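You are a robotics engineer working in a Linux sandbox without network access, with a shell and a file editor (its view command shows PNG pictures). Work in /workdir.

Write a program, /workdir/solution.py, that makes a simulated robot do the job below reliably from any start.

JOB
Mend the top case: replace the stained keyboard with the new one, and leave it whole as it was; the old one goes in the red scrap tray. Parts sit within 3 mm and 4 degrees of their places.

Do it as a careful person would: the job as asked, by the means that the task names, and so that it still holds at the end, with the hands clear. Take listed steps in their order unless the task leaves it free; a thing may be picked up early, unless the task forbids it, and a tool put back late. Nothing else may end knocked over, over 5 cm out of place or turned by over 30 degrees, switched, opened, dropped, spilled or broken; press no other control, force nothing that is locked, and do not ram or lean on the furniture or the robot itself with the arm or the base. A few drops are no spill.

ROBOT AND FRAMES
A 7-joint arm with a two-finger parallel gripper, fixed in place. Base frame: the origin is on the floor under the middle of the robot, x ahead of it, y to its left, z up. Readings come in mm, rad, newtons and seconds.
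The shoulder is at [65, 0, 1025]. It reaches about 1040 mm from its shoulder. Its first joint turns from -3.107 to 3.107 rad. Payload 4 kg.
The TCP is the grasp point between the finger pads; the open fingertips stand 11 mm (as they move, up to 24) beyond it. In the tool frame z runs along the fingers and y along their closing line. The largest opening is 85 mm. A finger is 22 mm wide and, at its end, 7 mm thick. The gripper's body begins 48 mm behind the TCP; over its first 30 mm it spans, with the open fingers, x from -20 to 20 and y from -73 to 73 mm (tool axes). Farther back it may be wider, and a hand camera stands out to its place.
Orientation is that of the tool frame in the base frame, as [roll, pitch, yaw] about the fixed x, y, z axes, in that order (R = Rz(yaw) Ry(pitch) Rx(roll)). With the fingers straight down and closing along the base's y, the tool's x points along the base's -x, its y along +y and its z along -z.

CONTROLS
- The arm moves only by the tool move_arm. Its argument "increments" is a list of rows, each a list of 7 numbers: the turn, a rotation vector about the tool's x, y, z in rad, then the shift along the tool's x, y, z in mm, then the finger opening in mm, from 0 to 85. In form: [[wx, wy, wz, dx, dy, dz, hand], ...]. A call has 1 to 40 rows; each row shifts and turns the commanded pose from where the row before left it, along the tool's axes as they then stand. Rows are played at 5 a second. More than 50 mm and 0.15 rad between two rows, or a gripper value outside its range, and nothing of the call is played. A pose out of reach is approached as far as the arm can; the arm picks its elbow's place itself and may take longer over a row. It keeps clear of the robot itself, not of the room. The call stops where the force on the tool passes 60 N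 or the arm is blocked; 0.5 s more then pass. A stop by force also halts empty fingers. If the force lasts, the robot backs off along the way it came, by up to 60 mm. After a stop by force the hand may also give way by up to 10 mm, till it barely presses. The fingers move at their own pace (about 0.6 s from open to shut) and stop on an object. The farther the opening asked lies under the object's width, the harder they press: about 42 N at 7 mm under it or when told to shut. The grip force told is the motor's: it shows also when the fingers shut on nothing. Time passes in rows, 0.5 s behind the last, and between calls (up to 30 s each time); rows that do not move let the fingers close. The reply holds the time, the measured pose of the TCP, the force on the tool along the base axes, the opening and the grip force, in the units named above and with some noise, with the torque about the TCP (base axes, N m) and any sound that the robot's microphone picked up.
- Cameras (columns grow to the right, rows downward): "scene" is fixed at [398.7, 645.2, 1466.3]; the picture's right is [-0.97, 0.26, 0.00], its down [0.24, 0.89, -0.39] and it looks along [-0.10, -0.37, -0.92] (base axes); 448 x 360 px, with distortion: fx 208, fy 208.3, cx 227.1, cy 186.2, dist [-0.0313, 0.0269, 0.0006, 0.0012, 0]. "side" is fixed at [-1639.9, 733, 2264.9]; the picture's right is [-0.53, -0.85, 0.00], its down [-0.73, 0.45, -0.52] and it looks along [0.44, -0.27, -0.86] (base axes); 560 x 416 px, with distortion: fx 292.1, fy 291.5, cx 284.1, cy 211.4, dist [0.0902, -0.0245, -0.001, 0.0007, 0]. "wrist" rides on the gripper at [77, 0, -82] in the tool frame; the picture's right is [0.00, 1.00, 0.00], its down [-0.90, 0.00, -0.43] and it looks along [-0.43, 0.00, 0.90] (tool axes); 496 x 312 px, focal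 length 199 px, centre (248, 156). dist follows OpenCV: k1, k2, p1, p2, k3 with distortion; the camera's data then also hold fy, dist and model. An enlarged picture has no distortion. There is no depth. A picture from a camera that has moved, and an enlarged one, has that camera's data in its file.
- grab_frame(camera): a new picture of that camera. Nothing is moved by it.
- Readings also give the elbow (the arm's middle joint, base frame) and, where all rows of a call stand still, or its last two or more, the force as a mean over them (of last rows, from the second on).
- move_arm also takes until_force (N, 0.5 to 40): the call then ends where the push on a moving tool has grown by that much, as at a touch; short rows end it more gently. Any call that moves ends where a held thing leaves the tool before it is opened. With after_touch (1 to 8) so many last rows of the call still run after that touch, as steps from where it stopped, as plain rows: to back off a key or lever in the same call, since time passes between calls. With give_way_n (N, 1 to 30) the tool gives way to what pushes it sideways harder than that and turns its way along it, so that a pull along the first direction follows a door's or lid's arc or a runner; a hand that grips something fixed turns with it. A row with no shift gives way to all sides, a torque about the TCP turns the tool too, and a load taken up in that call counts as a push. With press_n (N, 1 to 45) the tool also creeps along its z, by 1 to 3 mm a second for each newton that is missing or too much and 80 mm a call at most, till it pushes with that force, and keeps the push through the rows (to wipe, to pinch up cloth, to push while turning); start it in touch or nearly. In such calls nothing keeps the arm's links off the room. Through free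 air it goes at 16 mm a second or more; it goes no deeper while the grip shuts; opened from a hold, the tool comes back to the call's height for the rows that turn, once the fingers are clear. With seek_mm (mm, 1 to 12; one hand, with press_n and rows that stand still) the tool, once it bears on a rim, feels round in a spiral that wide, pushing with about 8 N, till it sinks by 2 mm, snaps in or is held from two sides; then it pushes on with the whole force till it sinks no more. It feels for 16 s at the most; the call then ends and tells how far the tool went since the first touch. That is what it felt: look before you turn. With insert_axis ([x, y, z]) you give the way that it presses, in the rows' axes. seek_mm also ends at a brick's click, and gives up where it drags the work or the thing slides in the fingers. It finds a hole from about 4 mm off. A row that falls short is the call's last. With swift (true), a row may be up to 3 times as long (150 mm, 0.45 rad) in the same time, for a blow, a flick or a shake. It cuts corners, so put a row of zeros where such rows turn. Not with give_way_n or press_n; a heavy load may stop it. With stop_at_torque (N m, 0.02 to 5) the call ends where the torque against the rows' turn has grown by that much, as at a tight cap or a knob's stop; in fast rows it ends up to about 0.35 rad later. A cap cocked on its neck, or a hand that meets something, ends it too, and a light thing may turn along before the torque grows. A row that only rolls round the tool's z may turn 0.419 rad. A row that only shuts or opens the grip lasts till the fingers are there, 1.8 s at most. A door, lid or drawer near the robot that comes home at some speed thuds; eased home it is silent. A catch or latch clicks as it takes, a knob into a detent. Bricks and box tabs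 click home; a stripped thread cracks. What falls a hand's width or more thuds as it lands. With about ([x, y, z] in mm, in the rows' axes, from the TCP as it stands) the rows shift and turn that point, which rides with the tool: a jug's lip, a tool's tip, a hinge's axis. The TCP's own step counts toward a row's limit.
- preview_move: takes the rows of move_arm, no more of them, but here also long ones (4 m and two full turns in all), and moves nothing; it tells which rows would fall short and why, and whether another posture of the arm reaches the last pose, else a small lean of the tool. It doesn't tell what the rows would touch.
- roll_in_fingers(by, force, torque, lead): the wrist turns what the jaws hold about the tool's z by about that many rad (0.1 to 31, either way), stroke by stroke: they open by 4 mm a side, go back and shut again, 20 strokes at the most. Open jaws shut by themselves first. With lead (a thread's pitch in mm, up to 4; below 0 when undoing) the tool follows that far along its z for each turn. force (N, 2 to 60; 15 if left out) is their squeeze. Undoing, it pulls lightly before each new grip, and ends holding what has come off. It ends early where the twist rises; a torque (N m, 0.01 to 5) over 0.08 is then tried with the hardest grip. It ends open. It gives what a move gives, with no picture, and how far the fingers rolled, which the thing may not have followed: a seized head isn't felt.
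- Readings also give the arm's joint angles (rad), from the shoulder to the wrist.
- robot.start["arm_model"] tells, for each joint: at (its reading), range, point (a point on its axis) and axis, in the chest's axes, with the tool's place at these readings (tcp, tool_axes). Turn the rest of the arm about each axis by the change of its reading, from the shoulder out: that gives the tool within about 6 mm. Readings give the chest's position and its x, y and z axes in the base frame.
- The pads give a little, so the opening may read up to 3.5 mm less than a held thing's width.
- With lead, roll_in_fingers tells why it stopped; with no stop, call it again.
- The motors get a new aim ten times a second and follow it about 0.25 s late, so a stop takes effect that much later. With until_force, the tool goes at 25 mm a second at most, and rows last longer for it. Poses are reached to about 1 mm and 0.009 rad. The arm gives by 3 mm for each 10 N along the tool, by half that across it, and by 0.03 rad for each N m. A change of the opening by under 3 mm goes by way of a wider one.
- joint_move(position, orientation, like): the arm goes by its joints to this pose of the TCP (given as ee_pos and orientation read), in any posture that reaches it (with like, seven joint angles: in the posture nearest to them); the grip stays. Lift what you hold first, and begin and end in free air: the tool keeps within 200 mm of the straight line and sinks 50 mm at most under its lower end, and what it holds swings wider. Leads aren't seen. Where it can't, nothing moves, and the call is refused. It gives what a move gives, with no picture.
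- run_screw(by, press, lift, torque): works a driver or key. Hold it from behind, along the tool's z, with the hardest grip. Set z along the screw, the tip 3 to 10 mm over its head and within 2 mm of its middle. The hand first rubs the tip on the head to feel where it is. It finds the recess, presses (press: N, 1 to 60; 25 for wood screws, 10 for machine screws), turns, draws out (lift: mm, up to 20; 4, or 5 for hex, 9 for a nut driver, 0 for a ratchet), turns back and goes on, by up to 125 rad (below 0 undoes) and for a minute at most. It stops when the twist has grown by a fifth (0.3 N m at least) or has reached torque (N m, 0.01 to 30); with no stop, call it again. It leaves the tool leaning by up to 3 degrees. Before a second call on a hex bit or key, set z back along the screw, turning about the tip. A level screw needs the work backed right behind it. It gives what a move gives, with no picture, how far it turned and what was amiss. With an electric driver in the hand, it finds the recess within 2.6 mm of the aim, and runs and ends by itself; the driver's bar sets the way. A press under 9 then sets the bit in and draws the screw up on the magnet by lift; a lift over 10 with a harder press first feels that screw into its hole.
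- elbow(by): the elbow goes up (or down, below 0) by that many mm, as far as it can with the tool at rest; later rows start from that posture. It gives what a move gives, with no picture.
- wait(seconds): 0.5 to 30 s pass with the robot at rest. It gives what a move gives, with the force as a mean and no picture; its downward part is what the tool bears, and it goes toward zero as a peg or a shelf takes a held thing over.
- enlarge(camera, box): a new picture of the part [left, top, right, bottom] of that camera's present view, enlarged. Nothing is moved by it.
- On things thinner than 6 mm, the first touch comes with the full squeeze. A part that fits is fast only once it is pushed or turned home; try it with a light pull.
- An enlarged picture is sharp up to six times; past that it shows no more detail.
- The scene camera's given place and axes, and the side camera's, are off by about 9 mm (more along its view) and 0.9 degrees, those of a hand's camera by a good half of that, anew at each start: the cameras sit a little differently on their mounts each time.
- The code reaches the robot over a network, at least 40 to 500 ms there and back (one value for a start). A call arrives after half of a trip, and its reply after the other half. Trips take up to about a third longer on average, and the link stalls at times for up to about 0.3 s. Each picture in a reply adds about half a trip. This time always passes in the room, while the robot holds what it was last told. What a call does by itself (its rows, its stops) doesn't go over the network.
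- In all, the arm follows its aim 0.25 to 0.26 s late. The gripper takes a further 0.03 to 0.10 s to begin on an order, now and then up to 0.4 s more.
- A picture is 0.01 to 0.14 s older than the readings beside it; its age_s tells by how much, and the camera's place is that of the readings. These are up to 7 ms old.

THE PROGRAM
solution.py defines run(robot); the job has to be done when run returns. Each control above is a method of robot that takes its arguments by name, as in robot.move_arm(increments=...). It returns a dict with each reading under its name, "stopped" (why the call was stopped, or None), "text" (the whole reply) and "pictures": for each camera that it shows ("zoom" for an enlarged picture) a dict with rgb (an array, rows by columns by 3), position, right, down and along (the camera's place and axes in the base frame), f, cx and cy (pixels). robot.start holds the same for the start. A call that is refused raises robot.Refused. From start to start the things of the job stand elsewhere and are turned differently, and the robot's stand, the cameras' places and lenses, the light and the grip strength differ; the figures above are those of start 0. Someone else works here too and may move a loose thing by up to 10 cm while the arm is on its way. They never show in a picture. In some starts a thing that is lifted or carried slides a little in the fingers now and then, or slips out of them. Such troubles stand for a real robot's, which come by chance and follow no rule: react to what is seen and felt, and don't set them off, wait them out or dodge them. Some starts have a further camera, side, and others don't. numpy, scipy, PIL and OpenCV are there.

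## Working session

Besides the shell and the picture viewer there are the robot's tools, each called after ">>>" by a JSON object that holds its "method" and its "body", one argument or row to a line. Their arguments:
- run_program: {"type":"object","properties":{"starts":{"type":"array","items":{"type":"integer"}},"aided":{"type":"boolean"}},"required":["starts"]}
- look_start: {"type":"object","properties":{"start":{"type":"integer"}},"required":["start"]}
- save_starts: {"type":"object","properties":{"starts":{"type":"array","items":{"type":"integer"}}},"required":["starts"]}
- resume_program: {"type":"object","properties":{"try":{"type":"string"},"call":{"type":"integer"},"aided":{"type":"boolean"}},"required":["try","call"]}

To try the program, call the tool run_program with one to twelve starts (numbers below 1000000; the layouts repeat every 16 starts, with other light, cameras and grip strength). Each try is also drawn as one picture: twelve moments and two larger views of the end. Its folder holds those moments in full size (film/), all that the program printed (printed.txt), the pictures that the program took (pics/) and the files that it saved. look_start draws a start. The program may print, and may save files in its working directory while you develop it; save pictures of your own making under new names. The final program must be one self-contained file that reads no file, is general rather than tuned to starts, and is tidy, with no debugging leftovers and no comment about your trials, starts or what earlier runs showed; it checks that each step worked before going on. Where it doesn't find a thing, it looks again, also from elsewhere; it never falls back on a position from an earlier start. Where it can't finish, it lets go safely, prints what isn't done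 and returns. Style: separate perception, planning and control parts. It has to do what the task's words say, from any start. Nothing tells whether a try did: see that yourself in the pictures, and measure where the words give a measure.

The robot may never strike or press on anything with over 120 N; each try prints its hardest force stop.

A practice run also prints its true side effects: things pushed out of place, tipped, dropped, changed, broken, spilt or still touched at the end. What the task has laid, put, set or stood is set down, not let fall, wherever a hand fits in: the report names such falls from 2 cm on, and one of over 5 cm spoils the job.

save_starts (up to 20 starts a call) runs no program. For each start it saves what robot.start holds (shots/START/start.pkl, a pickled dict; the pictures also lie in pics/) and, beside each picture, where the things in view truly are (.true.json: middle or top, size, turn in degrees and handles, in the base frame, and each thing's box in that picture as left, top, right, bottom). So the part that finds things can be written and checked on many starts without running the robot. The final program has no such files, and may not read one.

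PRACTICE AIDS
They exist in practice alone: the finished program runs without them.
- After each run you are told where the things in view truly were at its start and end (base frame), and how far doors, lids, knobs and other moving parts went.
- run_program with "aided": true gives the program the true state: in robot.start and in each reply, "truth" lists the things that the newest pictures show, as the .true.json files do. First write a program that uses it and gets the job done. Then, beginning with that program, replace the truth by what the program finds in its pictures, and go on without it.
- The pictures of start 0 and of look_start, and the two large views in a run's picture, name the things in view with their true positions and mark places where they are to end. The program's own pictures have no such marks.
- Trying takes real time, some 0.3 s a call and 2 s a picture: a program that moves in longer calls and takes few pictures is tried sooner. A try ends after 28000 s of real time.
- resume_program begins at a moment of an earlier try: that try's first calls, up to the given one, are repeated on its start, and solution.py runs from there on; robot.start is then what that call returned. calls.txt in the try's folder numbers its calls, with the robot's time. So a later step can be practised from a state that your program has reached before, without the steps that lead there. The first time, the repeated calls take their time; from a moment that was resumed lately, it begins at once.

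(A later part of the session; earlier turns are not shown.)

```bash
cd /workdir && cat src/d_*.py
```

```text
# ======================================================================================
# Perception: finding things
# ======================================================================================

LYING = np.array([0.05, 0.05, 0.1, 10, 10, 6])
SHIFTED = np.array([0.002, 0.002, 0.05, 5, 5, 0.2])
GRIPPED = np.array([0.01, 0.1, 0.01, 8, 0.6, 5])


def blur(image, sigma):
    return cv2.GaussianBlur(np.asarray(image, np.float32), (0, 0), sigma)


def gradients(colours):
    return [ndimage.gaussian_filter(colours, (1, 1, 0), order=o) for o in ((0, 1, 0), (1, 0, 0))]


def tint_field(colours, shown, tint):
    """From 0 to 1: how surely each pixel has the strong colour that tint points to."""
    share = colours @ np.array(tint, np.float32) / (colours @ np.abs(tint) + 12)
    return np.clip((share - 0.15) / 0.15, 0, 1) * shown


def edge_field(colours, shown):
    """Two channels: how surely an edge passes through each pixel, by its doubled angle."""
    gx, gy = gradients(colours)
    field = np.stack([(gx * gx - gy * gy).sum(2), (2 * gx * gy).sum(2)], -1)
    inside = ndimage.binary_erosion(shown, iterations=2)[..., None]
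    return inside * field / (norm(field, axis=2, keepdims=True) + 12)


def relief_field(colours, shown, scale):
    """Fine light and dark detail, freed from the lighting."""
    grey, weight = np.log(np.maximum(colours.mean(2), 0) + 10), shown.astype(np.float32)

    def mean(image, width):
        return blur(image * weight, width / scale) / (blur(weight, width / scale) + 1e-6)

    detail = mean(grey, 0.7 * scale) - mean(grey, 5)
    return weight * detail / np.sqrt(mean(detail ** 2, 12) + 0.04 ** 2)


def box_stamp(size, scale, extent):
    x, y = (np.abs(np.arange(-round(e / 2 / scale), round(e / 2 / scale) + 1)) * scale for e in extent)
    return np.outer(np.clip((size[1] / 2 - y) / scale + 0.5, 0, 1),
                    np.clip((size[0] / 2 - x) / scale + 0.5, 0, 1))


def edge_stamp(edge, scale):
    reach = int(np.abs(edge[:, 0, :2]).max() / scale) + 12
    stamp = np.zeros((2 * reach + 1, 2 * reach + 1, 2), np.float32)
    for middle, half, outward in edge:
        ends = [tuple(int(c) for c in np.round(16 * (p[:2] / scale + reach)))
                for p in (middle - half, middle + half)]
        angle = 2 * np.arctan2(outward[1], outward[0])
        cv2.line(stamp, *ends, (np.cos(angle), np.sin(angle)), 1, cv2.LINE_8, 4)
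    return blur(stamp, 0.8)


def best_matches(field, stamp, scale, yaws):
    """For each yaw, the score and the pose in the field's plane where the stamp fits best."""
    field, stamp = np.float32(field), np.float32(stamp)
    height, width = stamp.shape[:2]
    reach = int(np.hypot(height, width) / 2)
    padded = cv2.copyMakeBorder(field, reach, reach, reach, reach, cv2.BORDER_CONSTANT)
    matches = []
    for yaw in yaws:
        warp = cv2.getRotationMatrix2D(((width - 1) / 2, (height - 1) / 2), -np.degrees(yaw), 1)
        warp[:, 2] += reach - (width - 1) / 2, reach - (height - 1) / 2
        turned = cv2.warpAffine(stamp, warp, (2 * reach + 1, 2 * reach + 1))
        if stamp.ndim == 3:
            turned = turned @ np.float32(flat(yaw=2 * yaw)[:2, :2].T)
        _, score, _, (column, row) = cv2.minMaxLoc(cv2.matchTemplate(padded, turned, cv2.TM_CCORR))
        matches.append((score, flat((column - (field.shape[1] - 1) / 2) * scale,
                                    (row - (field.shape[0] - 1) / 2) * scale, 0, yaw)))
    return sorted(matches, key=lambda match: -match[0])


def find_tinted(view, plane, extent, scale, tint, stamp):
    """Score from 0 to 1 and rough pose of a strongly coloured shape that is alike end for end."""
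    field = tint_field(*view.plan(plane, extent, scale), tint)
    score, place = best_matches(field, stamp, scale, np.radians(np.arange(0, 180, 2)))[0]
    return score / np.maximum(stamp, 0).sum(), plane @ place


def find_holder(view, plane, extent, scale):
    """Score and rough pose of the holder, by its blue rim."""
    outer = np.add(HOLDER_SIZE, 60)
    rim = (box_stamp(np.add(HOLDER_SIZE, 4), scale, outer)
           - box_stamp(np.subtract(HOLDER_SIZE, 26), scale, outer))
    rim = blur(rim, 4 / scale)
    return find_tinted(view, plane, extent, scale, BLUE, rim - 0.5 * rim.mean())


def case_in(holder, views):
    """Pose of the case, whose green board tells which way round it lies in the holder."""
    def greenness(case):
        patches = [view.plan(case @ flat(*TRACKPAD_BOARD), (70, 30), 5) for view in views]
        return sum(tint_field(colours, shown, GREEN).sum() for colours, shown in patches)

    return max((holder @ flat(yaw=yaw) @ inv(flat(*HOLDER_MIDDLE)) for yaw in (0, np.pi)),
               key=greenness)


def find_tray(view, plane):
    """Pose of the tray's rim, which lies in the given plane."""
    outer = np.add(TRAY_SIZE, 50)
    stamp = 1.5 * box_stamp(TRAY_SIZE, 4, outer) - 0.5
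    score, pose = find_tinted(view, plane, (800, 800), 4, RED, stamp)
    if score < 0.3:
        return None
    fit = fit_pose([view], pose, lambda v, p, span: edge_marks(v, p, TRAY_EDGE, span, RED),
                   (14, 7, 3), np.array([0.001, 0.001, 0.1, 20, 20, 1.5]))
    seen = edge_marks(view, fit.pose, TRAY_EDGE, 3, RED).points
    ends_seen = (np.abs(seen[:, 0]) > TRAY_SIZE[0] / 2 - 1).sum() >= 4
    return Fit(fit.pose, fit.support * ends_seen)


def is_plain(view, pose, size):
    """True if the picture shows this patch, and no edge in it."""
    colours, shown = view.plan(pose, size, 2)
    slope = norm(np.concatenate(gradients(colours), 2), axis=2)
    return shown.mean() > 0.97 and (slope[shown] > 16).mean() < 0.004


class SheetLook:
    """Recognises a sheet metal part by its outline and its holes."""

    def __init__(self, shape):
        self.shape = shape
        self.outline = box_edge(shape.size, piece=min(16, shape.size[1] / 5))
        self.scale = 2.0 if shape.size[0] > 200 else 1.2
        rib = box_edge((shape.handle_size[0], HANDLE_WIDTH), (*shape.handle, 0))
        self.stamp = edge_stamp(np.vstack([self.outline, shape.holes, rib]), self.scale)

    def candidates(self, view, plane, extent, turn):
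        found = []
        for height in (0, 14):
            level = raised(plane, height)
            field = edge_field(*view.plan(level, extent, self.scale))
            step = 4 * self.scale / self.shape.size[0]
            matches = best_matches(field, self.stamp, self.scale, np.arange(-turn, turn, step))
            found += [(score, level @ place) for score, place in matches[:2]]
        return [pose for _, pose in sorted(found, key=lambda match: -match[0])]

    def measure(self, view, pose, span):
        radius = norm(self.shape.holes[0, 1]) * 6
        outer = edge_marks(view, pose, self.outline, span)
        holes = edge_marks(view, pose, self.shape.holes, min(span, radius))
        return Marks(view, *(np.concatenate(pair) for pair in zip(outer[1:4], holes[1:4])),
                     outer.tried + holes.tried)

    def fit(self, views, guess, slack, spans):
        fit = fit_pose(views, guess, self.measure, spans, slack)
        holes = [edge_marks(view, fit.pose, self.shape.holes, 1.5) for view in views]
        agree = sum((np.abs(misfit(marks, fit.pose)) < 1).sum() for marks in holes)
        return Fit(fit.pose, min(fit.support, 1.3 * agree / max(sum(m.tried for m in holes), 1)))


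class KeyboardLook:
    """Recognises keyboards by the pattern on their backs, learnt from the one in the case."""

    PATCH = 11

    def __init__(self, view, pose):
        size = np.subtract(KEYBOARD.size, 4)
        self.pattern = relief_field(*view.plan(pose, size, 1), 1)
        self.stamp = relief_field(*view.plan(pose, size, 2), 2)
        self.middle = (np.array(self.pattern.shape[::-1]) - 1) // 2
        spots = [(x, y) for x in range(-140, 141, 20) for y in range(-44, 45, 22)]
        self.spots = np.array([s for s in spots if norm(np.subtract(s, KEYBOARD.handle)) > 26
                               and self.patch(s).std() > 0.4], int).reshape(-1, 2)

    def patch(self, spot):
        x, y = self.middle + spot
        return np.float32(self.pattern[y - self.PATCH:y + self.PATCH + 1,
                                       x - self.PATCH:x + self.PATCH + 1])

    def candidates(self, view, plane, extent, turn):
        found = []
        for height in (0, 10, 20):
            level = raised(plane, height)
            field = relief_field(*view.plan(level, extent, 2), 2)
            score, place = best_matches(field, self.stamp, 2, np.arange(-turn, turn, 0.025))[0]
            found.append((score, level @ place))
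        return [pose for _, pose in sorted(found, key=lambda match: -match[0])]

    def measure(self, view, pose, span):
        span = int(np.ceil(span)) + 1
        colours, shown = view.plan(pose, 2 * (self.middle + span), 1)
        field, reach = np.float32(relief_field(colours, shown, 1)), self.PATCH + span
        points, seen, tried = [], [], 0
        for spot in self.spots:
            x, y = self.middle + span + spot
            if not shown[y - self.PATCH:y + self.PATCH + 1, x - self.PATCH:x + self.PATCH + 1].all():
                continue
            tried += 1
            scores = cv2.matchTemplate(field[y - reach:y + reach + 1, x - reach:x + reach + 1],
                                       self.patch(spot), cv2.TM_CCOEFF_NORMED)
            _, best, _, (i, j) = cv2.minMaxLoc(scores)
            if best > 0.55 and 0 < i < 2 * span and 0 < j < 2 * span:
                points.append([*spot, 0])
                seen.append([spot[0] + i - span + peak_offset(*scores[j, i - 1:i + 2]),
                             spot[1] + j - span + peak_offset(*scores[j - 1:j + 2, i]), 0])
        points, seen = (np.array(a + a, float).reshape(-1, 3) for a in (points, seen))
        along = np.repeat([[1.0, 0, 0], [0, 1, 0]], len(points) // 2, 0)
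        return Marks(view, points, sight_planes(view, pose, seen, along, along[:, [1, 0, 2]]),
                     view.grain(apply(pose, points)), 2 * tried)

    def fit(self, views, guess, slack, spans):
        return fit_pose(views, guess, self.measure, spans, slack)


def recognise(look, view, expected, bench):
    """Fit of a part in a picture: where it is expected, or else anywhere round there."""
    fits = [look.fit([view], expected, LYING, (5, 2.5, 1.5))]
    if fits[0].support < 0.85:
        plane = frame(expected[:3, :3] if tilt_of(expected) < 1e-6 else flat(yaw=yaw_of(expected))[:3, :3],
                      [*expected[:2, 3], bench[2, 3] + 4])
        fits += [look.fit([view], guess, LYING, (5, 2.5, 1.5))
                 for guess in look.candidates(view, plane, (600, 450), np.pi)]
    return max(fits, key=lambda fit: fit.support)


def cap_marks(view, pose, span):
    """Marks on the outline of a cap whose frame lies in the middle of its top."""
    eye = apply(inv(pose), view.pose[:3, 3])
    top = round_edge(CAP_RADIUS, (0, 0, -0.5), 20)
    foot = round_edge(CAP_RADIUS, (0, 0, -CAP_HEIGHT), 20)
    facing = top[:, 2] @ eye > CAP_RADIUS
    return edge_marks(view, pose, np.where(facing[:, None, None], foot, top), span)
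```

```bash
cd /workdir && cat src/e_*.py src/f_*.py
```

```text
# ======================================================================================
# Planning
# ======================================================================================

CARRY_LEVEL = 31.0         # underside of a carried part, in the case's frame
TRAVEL_LEVEL = 45.0        # empty fingertips, in the case's frame
TIP_GAP = 1.5              # between the tips of gripping fingers and the face under them
LANE_Y, LANE_X = -45.0, 200.0    # where long parts are turned, clear of what stands behind


def tool_down(heading, lean=0.0):
    """Fingers down with the camera on the side of heading; lean tips them toward that side."""
    return flat(yaw=heading) @ twist([np.pi, 0, 0, 0, 0, 0]) @ twist([0, lean, 0, 0, 0, 0])


class Reach:
    """Which tool poses suit the arm."""

    def __init__(self, start):
        model = start['arm_model']
        shoulder, elbow, wrist = (np.array(model['point'][i]) for i in (1, 3, 5))
        self.shoulder = shoulder + start['chest position']
        self.hand_length = norm(np.array(model['tcp']) - wrist)
        self.farthest = norm(elbow - shoulder) + norm(wrist - elbow) - 10
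        self.nearest = 250.0

    def bearing(self, pose):
        return np.arctan2(*(pose[:3, 3] - self.shoulder)[1::-1])

    def wind(self, tool):
        """About the angle of the last joint: zero with the camera on the far side."""
        return wrap(yaw_of(tool) - self.bearing(tool))

    def strain(self, tool):
        """By how much the wrist is too far from the shoulder or too near it."""
        distance = norm(tool[:3, 3] - self.hand_length * tool[:3, 2] - self.shoulder)
        return max(distance - self.farthest, self.nearest - distance, 0)

    def allows(self, tool):
        return self.strain(tool) == 0 and abs(self.wind(tool)) < 2.6


def viewpoint(reach, hand, target, heading, height, lean=0.3, ahead=0.0):
    """Tool pose that puts the camera over a point, or as nearly as the arm allows."""
    tool = tool_down(heading, lean)
    tool[:3, 3] = (np.array([ahead * np.cos(heading), ahead * np.sin(heading), height])
                   - tool[:3, :3] @ hand.in_tool()[:3, 3])
    bearing = reach.bearing(flat(*target))
    axis = np.array([np.sin(bearing), -np.cos(bearing), 0])
    options = [flat(*target) @ twist([*axis * angle, 0, 0, 0]) @ tool
               for angle in sorted(np.arange(-0.3, 0.7, 0.05), key=abs)]
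    return min(options, key=reach.strain)


def scan_pose(reach, bearing, height):
    return flat(*reach.shoulder[:2], height, bearing) @ flat(420) @ tool_down(0, 0.5)


def side_heading(reach, pose):
    """The direction across a part's length that suits the wrist best."""
    ways = yaw_of(pose) + np.pi / 2, yaw_of(pose) - np.pi / 2
    return min(ways, key=lambda heading: abs(wrap(heading - reach.bearing(pose))))


def handle_grasp(shape, heading, lean):
    """Tool pose in a part's frame, with the fingertips just clear of its face."""
    clearance = TIP_GAP + FINGER_WIDTH / 2 * abs(np.sin(lean))
    return flat(*shape.handle, clearance) @ tool_down(heading, lean) @ flat(z=-FINGER_REACH)


def choose_grasp(reach, shape, source, goals):
    """The most upright grasp that works at the source and at one of the goals."""
    options = []
    for lean in np.arange(-0.2, 0.75, 0.05):
        for heading in (0, np.pi):
            grasp = handle_grasp(shape, heading, round(lean, 2))
            for goal in goals:
                tools = [raised(pose @ grasp, by) for pose in (source, goal) for by in (0, 45)]
                if all(reach.allows(tool) for tool in tools):
                    winds = [reach.wind(tool) for tool in tools]
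                    cost = 20 * abs(lean) + np.ptp(winds) + 0.3 * np.abs(winds).max()
                    options.append((cost, grasp, goal))
    return min(options, key=lambda option: option[0])[1:] if options else None


def cap_grasp(heading):
    """Tool pose in a frame at the middle of a cap's top."""
    return flat(z=2 - CAP_HEIGHT) @ tool_down(heading) @ flat(z=-FINGER_REACH)


def level(pose, z):
    return flat(pose[0, 3], pose[1, 3], z, yaw_of(pose))


def route(case, shape, source, goal):
    """Level poses of a part on its way from over the source to over the goal."""
    source, goal = inv(case) @ source, inv(case) @ goal
    z = max(CARRY_LEVEL + shape.thickness, source[2, 3] + 8)
    way = [level(source, z), level(goal, z)]
    if shape.size[0] > 200 and abs(wrap(yaw_of(goal) - yaw_of(source))) > 0.3:
        ends = []
        for pose in way:
            along = pose[:3, 0] if abs(pose[1, 0]) > 0.7 else np.array([0, 1.0, 0])
            drawn = flat(*along * min(LANE_Y - pose[1, 3], 0) / along[1]) @ pose
            ends.append([pose, drawn, flat(np.clip(drawn[0, 3], -LANE_X, LANE_X),
                                           LANE_Y, z, yaw_of(pose))])
        way = ends[0] + ends[1][::-1]
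    kept = [a for a, b in zip(way, way[1:]) if offset(shape, a, b) > 12] + way[-1:]
    return [case @ pose for pose in kept]


def offset(shape, pose, other):
    """The farthest that a corner of a part lies apart in two poses."""
    return norm(apply(pose, corners(shape.size)) - apply(other, corners(shape.size)), axis=1).max()


def cap_spot(pin):
    """Where a cap waits: on the floor of the palm rest, in front of its pin."""
    return flat(np.sign(pin[0]) * (108 if pin[1] < 0 else 146), -82, CASE_FLOOR + CAP_HEIGHT)


BRACKET_SPOT = flat(104, -123, CASE_FLOOR + BRACKET.thickness, np.pi)
PLATE_SPOTS = [flat(x, y, BENCH + PLATE.thickness, yaw) for x, y, yaw in
               [(0, -224, 0), (40, -224, 0), (-40, -224, 0), (80, -224, 0), (-80, -224, 0),
                (520, -90, np.pi / 2), (570, -90, np.pi / 2), (-470, -224, 0)]]
SCAN_BEARINGS = [1.2, 0.6, 0.0, -0.6, -1.2]
SEARCH_SPOTS = [flat(x, y, BENCH, yaw) for x, y, yaw in
                [(0, -30, 0), (0, -220, 0), (-300, 0, np.pi / 2), (300, 0, np.pi / 2),
                 (-440, -60, np.pi / 2), (440, -60, np.pi / 2), (-300, -200, 0), (300, -200, 0)]]

# Camera places over the case: x, y, heading, height and the tool's lean.
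CALIBRATION_VIEWS = [(0, -10, np.pi / 2, 280, 0.44), (-60, -40, np.pi, 280, 0.35),
                     (-120, 20, np.pi / 2, 180, 0.44), (0, 80, np.pi / 2, 250, 0.0),
                     (120, 20, np.pi / 2, 180, 0.44), (60, -40, 0, 280, 0.35)]


# ======================================================================================
# Control
# ======================================================================================

class Slipped(Exception):
    """The thing in the hand has left it."""


class Arm:
    """Moves the tool between poses, guards its touches and takes its pictures."""

    def __init__(self, robot):
        self.robot = robot
        self.reply = robot.start
        self.reach = Reach(robot.start)
        self.opening = min(robot.start['width'], 85.0)
        self.holding = False
        self.hand = HandCamera(inv(self.pose) @ camera_pose(robot.start['pictures']['wrist']))
        self.mounts = [self.hand.mount]

    @property
    def pose(self):
        return frame(Rotation.from_euler('xyz', self.reply['orientation']).as_matrix(),
                     self.reply['ee_pos'])

    @property
    def force(self):
        return np.array(self.reply.get('mean force', self.reply['wrist_force']))

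    def heard(self, sound):
        return any(line.startswith('heard') and sound in line
                   for line in self.reply['text'].splitlines())

    def play(self, rows, **guard):
        """Plays rows of turn and shift; returns why they were stopped, or None."""
        rows = [[*map(float, row), float(self.opening)] for row in rows]
        for first in range(0, len(rows), 40):
            self.reply = self.robot.move_arm(increments=rows[first:first + 40], **guard)
            if self.holding and self.reply['width'] < HANDLE_WIDTH / 2:
                self.holding = False
                raise Slipped
            if self.reply['stopped']:
                return self.reply['stopped']
        return None

    def rows_to(self, goal, step, turn_step, eased):
        """A straight way to the goal that turns the way round which the last joint allows."""
        start, joint = self.pose, self.reply['joint angles'][6]
        wind = joint + wrap(self.reach.wind(start) - joint)
        turn = (self.reach.wind(goal) - wind
                + wrap(self.reach.bearing(goal) - self.reach.bearing(start)))
        lean = untwist(inv(flat(yaw=turn) @ start) @ goal)[:3]
        shift = goal[:3, 3] - start[:3, 3]
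        count = max(norm(shift) / step, (abs(turn) + norm(lean)) / turn_step, 1e-3)
        shares = np.linspace(0, 1, int(np.ceil(count * (np.pi / 2 if eased else 1))) + 1)
        if eased:
            shares = (1 - np.cos(np.pi * shares)) / 2
        poses = [frame((flat(yaw=s * turn) @ start @ twist([*s * lean, 0, 0, 0]))[:3, :3],
                       start[:3, 3] + s * shift) for s in shares]
        return [untwist(inv(a) @ b) for a, b in zip(poses, poses[1:])]

    def error(self, goal):
        change = untwist(inv(self.pose) @ goal)
        return norm(change[3:]), norm(change[:3])

    def move(self, goal, opening=None):
        """Goes to a pose through free air."""
        if opening is not None:
            self.opening = opening
        pace = (25, 0.1) if self.holding else (45, 0.14)
        for _ in range(3):
            if self.play(self.rows_to(goal, *pace, eased=True) + [np.zeros(6)]):
                if norm(self.force) > 20:
                    raise Unfinished('the arm has met something on its way')
            distance, angle = self.error(goal)
            if distance < 5 and angle < 0.03:
                return True
        return False

    def trim(self, goal, within=0.75):
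        """Corrects the pose until it is as close to the goal as the arm's steps allow."""
        for _ in range(5):
            change = untwist(inv(self.pose) @ goal)
            askew = np.abs(change[:3]) > 0.0052
            if norm(change[3:5]) <= within and abs(change[5]) <= 1 and not askew.any():
                return
            change[:3] *= askew
            change *= 1 if norm(change[3:]) > 2 else 0.7
            self.play(self.rows_to(self.pose @ twist(change), 10, 0.05, False) + [np.zeros(6)])

    def feel(self, shift, force, step=2.0):
        """Shifts the tool until the push on it has grown by force; True if it has."""
        goal = flat(*shift) @ self.pose
        return self.play(self.rows_to(goal, step, 0.05, False), until_force=force) is not None

    def touch(self, depth, force=3.0):
        """Comes to rest on what lies within depth under the tool; False if nothing does."""
        if not self.feel([0, 0, -depth], force, 1.5):
            return False
        self.play([np.zeros(6)] * 4, press_n=force)
        return True

    def grip(self):
        """Shuts the fingers; True if they hold something as wide as a handle."""
        self.opening = 0.0
        self.play([np.zeros(6)] * 2)
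        self.holding = abs(self.reply['width'] - HANDLE_WIDTH) < 2.5
        return self.holding

    def release(self):
        """Opens the fingers in two stages, so that the thing stays where it stands."""
        self.holding = False
        for self.opening in (HANDLE_WIDTH + 4, READY_OPENING - 4):
            self.play([np.zeros(6)])

    def view(self, picture):
        """The pose readings are coarser than the camera's, so the mount is their running mean."""
        self.mounts.append(inv(self.pose) @ camera_pose(picture))
        first = self.mounts[0]
        self.hand.mount = first @ twist(np.mean([untwist(inv(first) @ m) for m in self.mounts], 0))
        return View(picture, self.hand, self.reply['width'])

    def look(self):
        return self.view(self.robot.grab_frame(camera='wrist')['pictures']['wrist'])

    def look_closely(self, point):
        """An enlarged picture round a point."""
        whole = self.robot.start['pictures']['wrist']
        here = View(whole, self.hand)
        here.given = self.pose @ self.hand.mount
        size = np.array(whole['rgb'].shape[1::-1])
        corner = np.clip(here.pixels(np.array(point)) - size / 12, 0, size * 5 / 6)
        box = [int(c) for c in (*corner, *(corner + size / 6))]
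        return self.view(self.robot.enlarge(camera='wrist', box=box)['pictures']['zoom'])
```

```bash
cd /workdir && cat src/g_*.py; cat dev/shim.py dev/restore.py dev/log.sh dev/lib.py dev/sub.py dev/vs.py
```

```text
# ======================================================================================
# The job
# ======================================================================================

ATTEMPTS = 6


class Part:
    """A flat part, how it is recognised and where it was last known to be."""

    def __init__(self, name, shape, look, pose, seated=True):
        self.name, self.shape, self.look = name, shape, look
        self.pose, self.seated = pose, seated
        self.in_tool = None


class Job:
    def __init__(self, robot):
        self.arm = Arm(robot)
        self.reach = self.arm.reach
        self.case = self.tray = None
        self.plate = self.bracket = self.old = self.new = None
        self.caps = {}

    # ---------------------------------------------------------------- getting about

    def tip_level(self, tool):
        return apply(inv(self.case) @ tool, [0, 0, FINGER_REACH])[2]

    def rise(self):
        lack = TRAVEL_LEVEL - self.tip_level(self.arm.pose)
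        if lack > 3:
            self.arm.move(raised(self.arm.pose, lack))

    def fly(self, goal, opening=0.0):
        """Takes the empty hand to a pose, over everything that lies on the bench."""
        self.rise()
        lack = max(TRAVEL_LEVEL - self.tip_level(goal), 0)
        self.arm.move(raised(goal, lack), opening)
        if lack > 3:
            self.arm.move(goal)

    def look_from_above(self, point, heading, height, lean=0.3):
        self.fly(viewpoint(self.reach, self.arm.hand, point, heading, height, lean))
        return self.arm.look()

    def overview(self, pose, height=280):
        return self.look_from_above(pose[:3, 3], side_heading(self.reach, pose), height)

    # ---------------------------------------------------------------- finding things

    def find_case(self):
        """Finds the case roughly: in the first pictures, or else by looking round from up high."""
        arm, start = self.arm, self.arm.robot.start
        plane = flat(*self.reach.shoulder[:2], USUAL_BENCH_HEIGHT - BENCH)
        height = arm.pose[2, 3]
        for bearing in [None, *SCAN_BEARINGS]:
            if bearing is None:
                views = [View(start['pictures'][camera]) for camera in ('scene', 'wrist')]
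            else:
                arm.move(scan_pose(self.reach, bearing, height), 0.0)
                views = [arm.look()]
            score, holder = max((find_holder(view, plane, (1900, 1900), 6) for view in views),
                                key=lambda found: found[0])
            if score < 0.2:
                continue
            above = viewpoint(self.reach, arm.hand, holder[:3, 3], side_heading(self.reach, holder), 320)
            arm.move(raised(above, max(height - above[2, 3], 0)), 0.0)
            arm.move(above)
            views.append(arm.look())
            score, holder = find_holder(views[-1], holder, (700, 700), 3)
            if score > 0.25:
                return case_in(holder, views)
            arm.move(raised(above, max(height - above[2, 3], 0)))
        raise Unfinished('the case was not found')

    def survey(self):
        """Calibrates the hand camera on the holder, and measures the case's height by touch."""
        arm = self.arm
        self.case = self.find_case()
        whole, close = [], []
        for x, y, heading, height, lean in CALIBRATION_VIEWS:
            view = self.look_from_above(apply(self.case, [x, y, 0]), yaw_of(self.case) + heading, height, lean)
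            spots = apply(self.case, corners(np.subtract(HOLDER_SIZE, 20)) + HOLDER_MIDDLE)
            whole.append(view)
            close += [arm.look_closely(spot) for spot in spots[view.sample(spots)[1]]]
        self.case = calibrate(whole, self.case, arm.hand, (20, 12, 6, 3, 2), 20).pose
        self.fly(self.case @ flat(-80, -10, PLATE_TOP + 12) @ tool_down(np.pi / 2) @ flat(z=-FINGER_REACH))
        if not arm.touch(22):
            raise Unfinished('the plate was not felt where it was seen')
        self.case = raised(self.case, self.tip_level(arm.pose) - PLATE_TOP)
        self.case, support = calibrate(close, self.case, arm.hand, (4, 2, 1), 0.01)
        if support < 0.5:
            raise Unfinished('the holder could not be measured')
        self.plate = Part('plate', PLATE, SheetLook(PLATE), self.case @ PLATE.seat)
        self.bracket = Part('bracket', BRACKET, SheetLook(BRACKET), self.case @ BRACKET.seat)
        self.caps = {name: self.case @ flat(*pin) for name, pin in CAP_SEATS.items()}

    def search_spots(self, expected):
        spots = [self.case @ spot for spot in SEARCH_SPOTS]
        return [expected] + sorted(spots, key=lambda spot: norm(spot[:2, 3] - expected[:2, 3]))

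    def locate(self, part):
        """Looks for a part where it is expected, then round about."""
        height = 280 if part.shape.size[0] > 200 else 190
        for spot in self.search_spots(part.pose):
            for _ in range(3):
                fit = recognise(part.look, self.overview(spot, height), spot, raised(self.case, BENCH))
                if fit.support < 0.45:
                    break
                if fit.support > 0.7 and offset(part.shape, fit.pose, spot) < 30:
                    part.pose = fit.pose
                    return
                spot = fit.pose
        raise Unfinished(f'the {part.name} was not found')

    def locate_tray(self):
        rim = self.case[2, 3] + BENCH + TRAY_HEIGHT
        for spot in self.search_spots(self.tray):
            for _ in range(3):
                fit = find_tray(self.overview(spot, 300), level(spot, rim))
                if fit is None:
                    break
                spot = fit.pose
                if fit.support > 0.6:
                    self.tray = fit.pose
                    return
        raise Unfinished('the scrap tray was not found')

    # ---------------------------------------------------------------- flat parts

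    def pick(self, part, grasp):
        """Grips a part by its handle and lifts it; False if it is not there any more."""
        arm = self.arm
        self.fly(raised(part.pose @ grasp, 35), READY_OPENING)
        if not part.seated:
            fit = part.look.fit([arm.look()], part.pose, SHIFTED, (4, 2, 1.5))
            if fit.support < 0.5:
                return False
            part.pose = fit.pose
        arm.trim(raised(part.pose @ grasp, 24), 1.2)
        if arm.feel([0, 0, -19], 4, 4) or not arm.touch(14):
            return False
        part.pose = raised(part.pose, arm.pose[2, 3] + TIP_GAP - (part.pose @ grasp)[2, 3])
        arm.trim(part.pose @ grasp)
        if not arm.grip():
            arm.release()
            return False
        part.in_tool, part.seated = inv(grasp), False
        lift = max(CARRY_LEVEL + part.shape.thickness - (inv(self.case) @ part.pose)[2, 3], 14)
        if arm.feel([0, 0, 12], 15) or arm.feel([0, 0, lift - 12], 15, 4):
            arm.touch(lift)
            arm.release()
            return False
        return True

    def gauge(self, part):
        """Measures how the part sits in the fingers; False if it is not seen there."""
        view = self.arm.look()
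        fit = part.look.fit([view], view.tool @ part.in_tool, GRIPPED, (6, 3, 1.5))
        if fit.support > 0.5:
            part.in_tool = inv(view.tool) @ fit.pose
        return fit.support > 0.5

    def carry(self, part, source, goal):
        for pose in route(self.case, part.shape, source, goal):
            self.gauge(part)
            self.arm.move(pose @ inv(part.in_tool))

    def lower(self, part, goal):
        """Lowers the held part until it rests; returns how far above the goal that is."""
        arm = self.arm
        self.gauge(part)

        def height():
            return (arm.pose @ part.in_tool)[2, 3] - goal[2, 3]

        arm.trim(raised(goal, height()) @ inv(part.in_tool), 1.2)
        if not arm.feel([0, 0, 13 - height()], 4, 3):
            arm.trim(raised(goal, 13) @ inv(part.in_tool))
            if arm.feel([0, 0, -height() - 5], 4) and height() > 1.5:
                arm.feel([0, 0, -height() - 2], 9, 1)
        return height()

    def shift(self, part, goals):
        """One attempt to move a part to one of the goals; returns the goal that it was left at."""
        choice = choose_grasp(self.reach, part.shape, part.pose, goals)
        if choice is None:
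            raise Unfinished(f'the {part.name} is out of reach')
        grasp, goal = choice
        if not self.pick(part, grasp):
            return None
        source = part.pose
        self.carry(part, source, goal)
        for _ in range(3):
            height = self.lower(part, goal)
            if height < 2:
                self.arm.release()
                part.pose = goal
                return goal
            self.arm.move(raised(self.arm.pose, 24 - height))
        self.carry(part, goal, source)
        self.lower(part, source)
        self.arm.release()
        return None

    def transfer(self, part, places, tolerance):
        """Brings a part to one of the poses that places() gives, and sees that it lies there."""
        for _ in range(ATTEMPTS):
            goals = places()
            if not part.seated:
                self.locate(part)
            try:
                goal = self.shift(part, goals)
            except Slipped:
                print(f'The {part.name} has slipped out of the fingers.')
                part.pose, goal = raised(self.arm.pose @ part.in_tool, -20), None
                self.arm.release()
            part.seated = False
            if goal is not None:
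                self.locate(part)
                if norm(part.pose[:2, 3] - goal[:2, 3]) < tolerance:
                    return
        raise Unfinished(f'the {part.name} could not be put in its place')

    def plate_places(self):
        for spot in PLATE_SPOTS:
            goal = self.case @ spot
            if (choose_grasp(self.reach, PLATE, self.plate.pose, [goal])
                    and is_plain(self.overview(goal), goal @ flat(y=13), (PLATE.size[0] + 10, 70))):
                return [goal]
        raise Unfinished('there is no free place for the plate')

    def tray_places(self):
        self.locate_tray()
        depth = TRAY_FLOOR + KEYBOARD.thickness - TRAY_HEIGHT
        return [self.tray @ flat(z=depth, yaw=yaw) for yaw in (0, np.pi)]

    def seat(self, part):
        self.transfer(part, lambda: [self.case @ part.shape.seat], 2.0)
        part.seated = True

    # ---------------------------------------------------------------- caps

    def take_cap(self, name):
        arm, heading = self.arm, yaw_of(self.case) + np.pi / 2
        cap = level(self.caps[name], self.caps[name][2, 3])
        grasp = cap_grasp(heading - yaw_of(cap))
        self.fly(raised(cap @ grasp, 32), READY_OPENING)
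        view = arm.look_closely(cap[:3, 3] - [0, 0, CAP_HEIGHT / 2])
        fit = fit_pose([view], cap, cap_marks, (3, 1.5, 0.8), np.array([1e-3, 1e-3, 1e-3, 5, 5, 0.2]))
        print(name, (inv(cap) @ fit.pose)[:3, 3].round(2), round(fit.support, 2))
        cap = level(fit.pose, cap[2, 3])
        arm.trim(raised(cap @ grasp, 14))
        arm.feel([0, 0, -14], 4, 3)
        arm.trim(cap @ grasp)
        if not arm.grip():
            raise Unfinished('missed the cap')
        in_tool = inv(arm.pose) @ cap
        print('   gripped', in_tool[:3, 3].round(2), (arm.pose[:3, :3].T @ arm.force).round(1))
        in_tool[1, 3] = 0
        arm.feel([0, 0, 14], 30)
        return in_tool

    def move_cap(self, name, goal, push):
        arm = self.arm
        in_tool = self.take_cap(name)
        z = self.case[2, 3] + PIN_TOP + CAP_HEIGHT + 7
        arm.move(level(self.caps[name], z) @ inv(in_tool))
        arm.move(level(goal, z) @ inv(in_tool))
        arm.look_closely((arm.pose @ in_tool)[:3, 3] - [0, 0, CAP_HEIGHT / 2])
        arm.trim(raised(goal, 12) @ inv(in_tool))
        arm.feel([0, 0, -17], push, 1.5)
        print(name, 'rests at', (inv(goal) @ arm.pose @ in_tool)[:3, 3].round(2), arm.heard('click'))
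        arm.release()
        self.caps[name] = goal

    # ---------------------------------------------------------------- the steps

    def remove_caps(self):
        for name, pin in CAP_SEATS.items():
            self.move_cap(name, self.case @ cap_spot(pin), 3)

    def remove_bracket(self):
        self.transfer(self.bracket, lambda: [self.case @ BRACKET_SPOT], 5)

    def remove_plate(self):
        self.transfer(self.plate, self.plate_places, 8)

    def scrap_old_keyboard(self):
        seat = self.case @ KEYBOARD.seat
        view = self.overview(seat, 230)
        self.old = Part('stained keyboard', KEYBOARD, KeyboardLook(view, seat), seat)
        self.new = Part('new keyboard', KEYBOARD, self.old.look, self.case @ flat(-300, 0, -5, np.pi / 2), False)
        self.tray = self.case @ flat(300, 0, 14, np.pi / 2)
        self.transfer(self.old, self.tray_places, 12)

    def fit_new_keyboard(self):
        self.seat(self.new)

    def refit_plate(self):
        self.seat(self.plate)

    def refit_bracket(self):
        self.seat(self.bracket)

    def refit_caps(self):
        for name, pin in reversed(CAP_SEATS.items()):
            self.move_cap(name, self.case @ flat(*pin), 14)

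    def inspect(self):
        self.overview(self.case)


def run(robot):
    job = Job(robot)
    steps = [job.survey, job.remove_caps, job.remove_bracket, job.remove_plate, job.scrap_old_keyboard,
             job.fit_new_keyboard, job.refit_plate, job.refit_bracket, job.refit_caps, job.inspect]
    for step in steps:
        try:
            step()
        except (Unfinished, Slipped) as trouble:
            print('Not done:', step.__name__, repr(trouble))
            return


# ---- development shim (not part of the final program)
import pickle as _pk, functools as _ft, time as _tm, traceback as _tb
np.set_printoptions(suppress=True, precision=2, linewidth=170)
_S = dict(n=0, job=None, truth=None, calls=0)
_NAMES = {'plate': 'backing plate', 'bracket': 'steel bracket'}
def _show(p):
    return '%s y%.2f rp%s' % (p[:3, 3].round(2), np.degrees(yaw_of(p)), np.degrees(untwist(inv(flat(yaw=yaw_of(p))) @ p)[:2]).round(2))
def _incase(p):
    j = _S['job']
    return _show(inv(j.case) @ p) if j and j.case is not None else _show(p)
class _Robot:
    def __init__(s, r): s._r = r; s.start = r.start; s.Refused = r.Refused
    def __getattr__(s, name):
        f = getattr(s._r, name)
        def g(**kw):
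            r = f(**kw); _S['calls'] += 1
            if r.get('truth'): _S['truth'] = r['truth']
            if name not in ('grab_frame', 'enlarge'):
                odd = [l for l in r['text'].splitlines() if l.startswith('heard')]
                guard = {k: v for k, v in kw.items() if k != 'increments'}
                if guard or r['stopped'] or odd or VERBOSE:
                    j = _S['job']; tool = frame(Rotation.from_euler('xyz', r['orientation']).as_matrix(), r['ee_pos'])
                    tip = apply(inv(j.case) @ tool, [0, 0, FINGER_REACH]) if j.case is not None else tool[:3, 3]
                    print('      #%d t%.0f' % (_S['calls'], r['clock']), guard, 'tip', tip.round(2), 'F', r.get('mean force', r['wrist_force']), 'w', r['width'], (r['stopped'] or '')[:60], odd or '')
            return r
        return g
VERBOSE = False
_view = Arm.view
def _v(self, picture):
    v = _view(self, picture); _S['n'] += 1; j = _S['job']
    d = dict(picture); d['rgb'] = cv2.imencode('.png', np.asarray(picture['rgb']))[1]
    _pk.dump(dict(pic=d, mount=self.hand.mount, corr=self.hand.correction, w=self.reply['width'], truth=_S['truth'], case=j.case), open('v%03d.pkl' % _S['n'], 'wb'))
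    return v
Arm.view = _v
def _true(name, pose):
    c = [t for t in (_S['truth'] or []) if t['name'] == _NAMES.get(name, name) and 'centre' in t]
    if not c: return ''
    t = min(c, key=lambda t: norm(np.array(t['centre']) - pose[:3, 3]))
    return '| true-est xy %s yaw %.1f tilt %s z %s' % ((np.array(t['centre'][:2]) - pose[:2, 3]).round(1), (t['yaw'] - np.degrees(yaw_of(pose)) + 45) % 90 - 45, t['tilt'], t['foot_top_z'])
def _wrap(owner, name, after):
    f = owner[name] if isinstance(owner, dict) else getattr(owner, name)
    @_ft.wraps(f)
    def g(*a, **k):
        r = f(*a, **k); after(r, *a); return r
    if isinstance(owner, dict): owner[name] = g
    else: setattr(owner, name, g)
_G = globals()
_wrap(_G, 'calibrate', lambda r, v, c, h, *s: print('  cal', _show(r.pose), 'sup %.2f' % r.support, 'corr', untwist(h.correction)[:3] * 1000, untwist(h.correction)[3:], _true('plate', r.pose)))
_wrap(_G, 'find_holder', lambda r, *a: print('  holder %.2f' % r[0], _show(r[1])))
_wrap(_G, 'recognise', lambda r, *a: print('  v%d recognise %.2f' % (_S['n'], r.support), _incase(r.pose)))
_wrap(_G, 'find_tray', lambda r, *a: print('  v%d tray' % _S['n'], r and ('%.2f' % r.support, _incase(r.pose)), [t for t in (_S['truth'] or []) if 'tray' in t['name']][:1], r and _show(r.pose)))
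_wrap(_G, 'is_plain', lambda r, v, p, s: print('  v%d plain' % _S['n'], r, _incase(p)))
_wrap(_G, 'choose_grasp', lambda r, *a: print('  grasp', r and (r[0][:3, 2].round(2), r[0][:3, 0].round(2), _incase(r[1]))))
_wrap(Job, 'locate', lambda r, j, p: print('  located', p.name, _incase(p.pose), _true(p.name, p.pose)))
_wrap(Job, 'pick', lambda r, j, p, g: print('  v%d pick' % _S['n'], p.name, r, _incase(p.pose)))
_wrap(Job, 'lower', lambda r, j, p, g: print('  lower', p.name, '%.2f' % r, _show(inv(g) @ j.arm.pose @ p.in_tool)))
_wrap(Job, 'gauge', lambda r, j, p: print('  v%d gauge' % _S['n'], p.name, r, 'sup %.2f' % _S.get('sup', -1), 'handle', apply(p.in_tool, [*p.shape.handle, 0]), 'x', (p.in_tool[:3, 0] * 1000).round(), 'y', (p.in_tool[:3, 1] * 1000).round(), _true(p.name, j.arm.pose @ p.in_tool)))
_wrap(SheetLook, 'fit', lambda r, *a: _S.update(sup=r.support))
_wrap(KeyboardLook, 'fit', lambda r, *a: _S.update(sup=r.support))
_wrap(Arm, 'move', lambda r, a, g, *k: r or print('  MOVE FELL SHORT', a.error(g), _incase(g), a.reply['joint angles'], a.reply['stopped']))
_init = Job.__init__
def _i(self, robot):
    _S['job'] = self; _init(self, robot)
Job.__init__ = _i
_run = run
def run(robot):
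    t = _tm.process_time()
    try: _run(_Robot(robot))
    except Exception: print(_tb.format_exc())
    print('END clock', _S['job'].arm.reply['clock'], 'calls', _S['calls'], 'views', _S['n'], 'cpu %.0f' % (_tm.process_time() - t))

def _restore(robot, case, corr):
    robot.start.setdefault('pictures', {})
    if 'wrist' not in robot.start['pictures']:
        robot.start['pictures'].update(robot.grab_frame(camera='wrist')['pictures'])
    robot.start.setdefault('arm_model', _MODEL)
    job = Job(robot); job.case = case; job.arm.hand.correction = twist(corr); job.arm.hand.doubt = 2
    w = robot.start['width']; job.arm.holding = 9 < w < 14; job.arm.opening = 0.0 if w < 14 else w
    job.plate = Part('plate', PLATE, SheetLook(PLATE), case @ PLATE.seat)
    job.bracket = Part('bracket', BRACKET, SheetLook(BRACKET), case @ BRACKET.seat)
    return job
_MODEL = {'at': [1.35472, 0.36861, -0.00681, 1.58109, 0.00262, 1.19154, 1.77989], 'range': [[-3.05433, 3.05433], [-2.19911, 2.19911], [-3.05433, 3.05433], [0.03491, 2.53073], [-3.05433, 3.05433], [-2.04204, 2.04204], [-3.05433, 3.05433]], 'point': [[60.0, 0.0, -128.4], [65.2, -1.2, 0.0], [87.7, 71.5, 196.3], [97.7, 146.9, 392.5], [131.6, 337.6, 315.5], [151.9, 434.0, 276.3], [151.7, 434.1, 108.8]], 'axis': [[0.0, 0.0, 1.0], [-0.9768, 0.2144, 0.0], [-0.0772, -0.3519, -0.9329], [-0.9781, 0.2082, 0.0024], [-0.1926, -0.9089, 0.3698], [-0.9783, 0.2073, 0.0001], [0.0, -0.0004, 1.0]], 'slides': [False, False, False, False, False, False, False], 'tcp': [151.7, 434.1, -33.2], 'tool_axes': [[-1.0, -0.0003, 0.0], [-0.0003, 1.0, 0.0004], [0.0, 0.0004, -1.0]]}
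#!/bin/sh
grep -v "#.*w [0-9.]*  $" /workdir/runs/$(printf %03d $1)_*/printed.txt | sed "s/stopped in row \([0-9]*\): the force on the tool changed[a-z ]*/STOP\1/; s/'until_force': //" | cut -c1-200
import pickle,glob,time,json,os
for f in sorted(glob.glob('/workdir/src/[a-g]_*.py')): exec(compile(open(f).read(),f,'exec'))
np.set_printoptions(suppress=True,precision=3,linewidth=170)
def show(p): return 'xyz %s yaw %.2f rp %s'%(p[:3,3].round(2),np.degrees(yaw_of(p)),np.degrees(untwist(inv(flat(yaw=yaw_of(p)))@p)[:2]).round(2))
def draw(view,marks_pose_list,name,scale=2):
    im=cv2.resize(view.rgb[:,:,::-1].astype(np.uint8),None,fx=scale,fy=scale,interpolation=cv2.INTER_CUBIC)
    for m,pose in marks_pose_list:
        if not len(m.points): continue
        r=misfit(m,pose)
        for p,e in zip(view.pixels(apply(pose,m.points)),r):
            cv2.circle(im,(int(p[0]*scale*16),int(p[1]*scale*16)),24,(0,255,0) if abs(e)<0.8 else (0,0,255),-1,cv2.LINE_AA,4)
    cv2.imwrite(name,im)
def rec(run,n):
    d=pickle.load(open(glob.glob(f'/workdir/runs/{run:03d}_*/v{n:03d}.pkl')[0],'rb')); p=dict(d['pic']); p['rgb']=cv2.imdecode(p['rgb'],1)
    h=HandCamera(d['mount']); h.correction=d['corr']; h.doubt=2
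    v=View(p,h,d['w']); v.case=d['case']; v.truth=d['truth']; return v
def sub(f,a,b,n=1):
    f='/workdir/'+f; s=open(f).read(); assert a in s,(f,a); open(f,'w').write(s.replace(a,b,n))
def between(f,a,b,new):
    """replace from the start of a up to (not including) b"""
    f='/workdir/'+f; s=open(f).read(); i=s.index(a); j=s.index(b,i+len(a)) if b else len(s); open(f,'w').write(s[:i]+new+s[j:])
# vs.py run cols scale n...   montage of recorded views
import sys,pickle,glob,cv2,numpy as np,subprocess
run=int(sys.argv[1]); fs=[]
for a in sys.argv[4:]:
    r=int(a.split(':')[0]) if ':' in a else run; a=a.split(':')[-1]
    for n in (range(int(a.split('-')[0]),int(a.split('-')[1])+1) if '-' in a else [int(a)]):
        g=glob.glob(f'/workdir/runs/{r:03d}_*/v{n:03d}.pkl')
        if not g: continue
        d=pickle.load(open(g[0],'rb')); f=f'/tmp/r{r}_v{n}.png'; cv2.imwrite(f,cv2.imdecode(d['pic']['rgb'],1)[:,:,::-1]); fs.append(f)
subprocess.run(['python3','/workdir/dev/mont.py','/tmp/m.png',sys.argv[2],sys.argv[3]]+fs)
```

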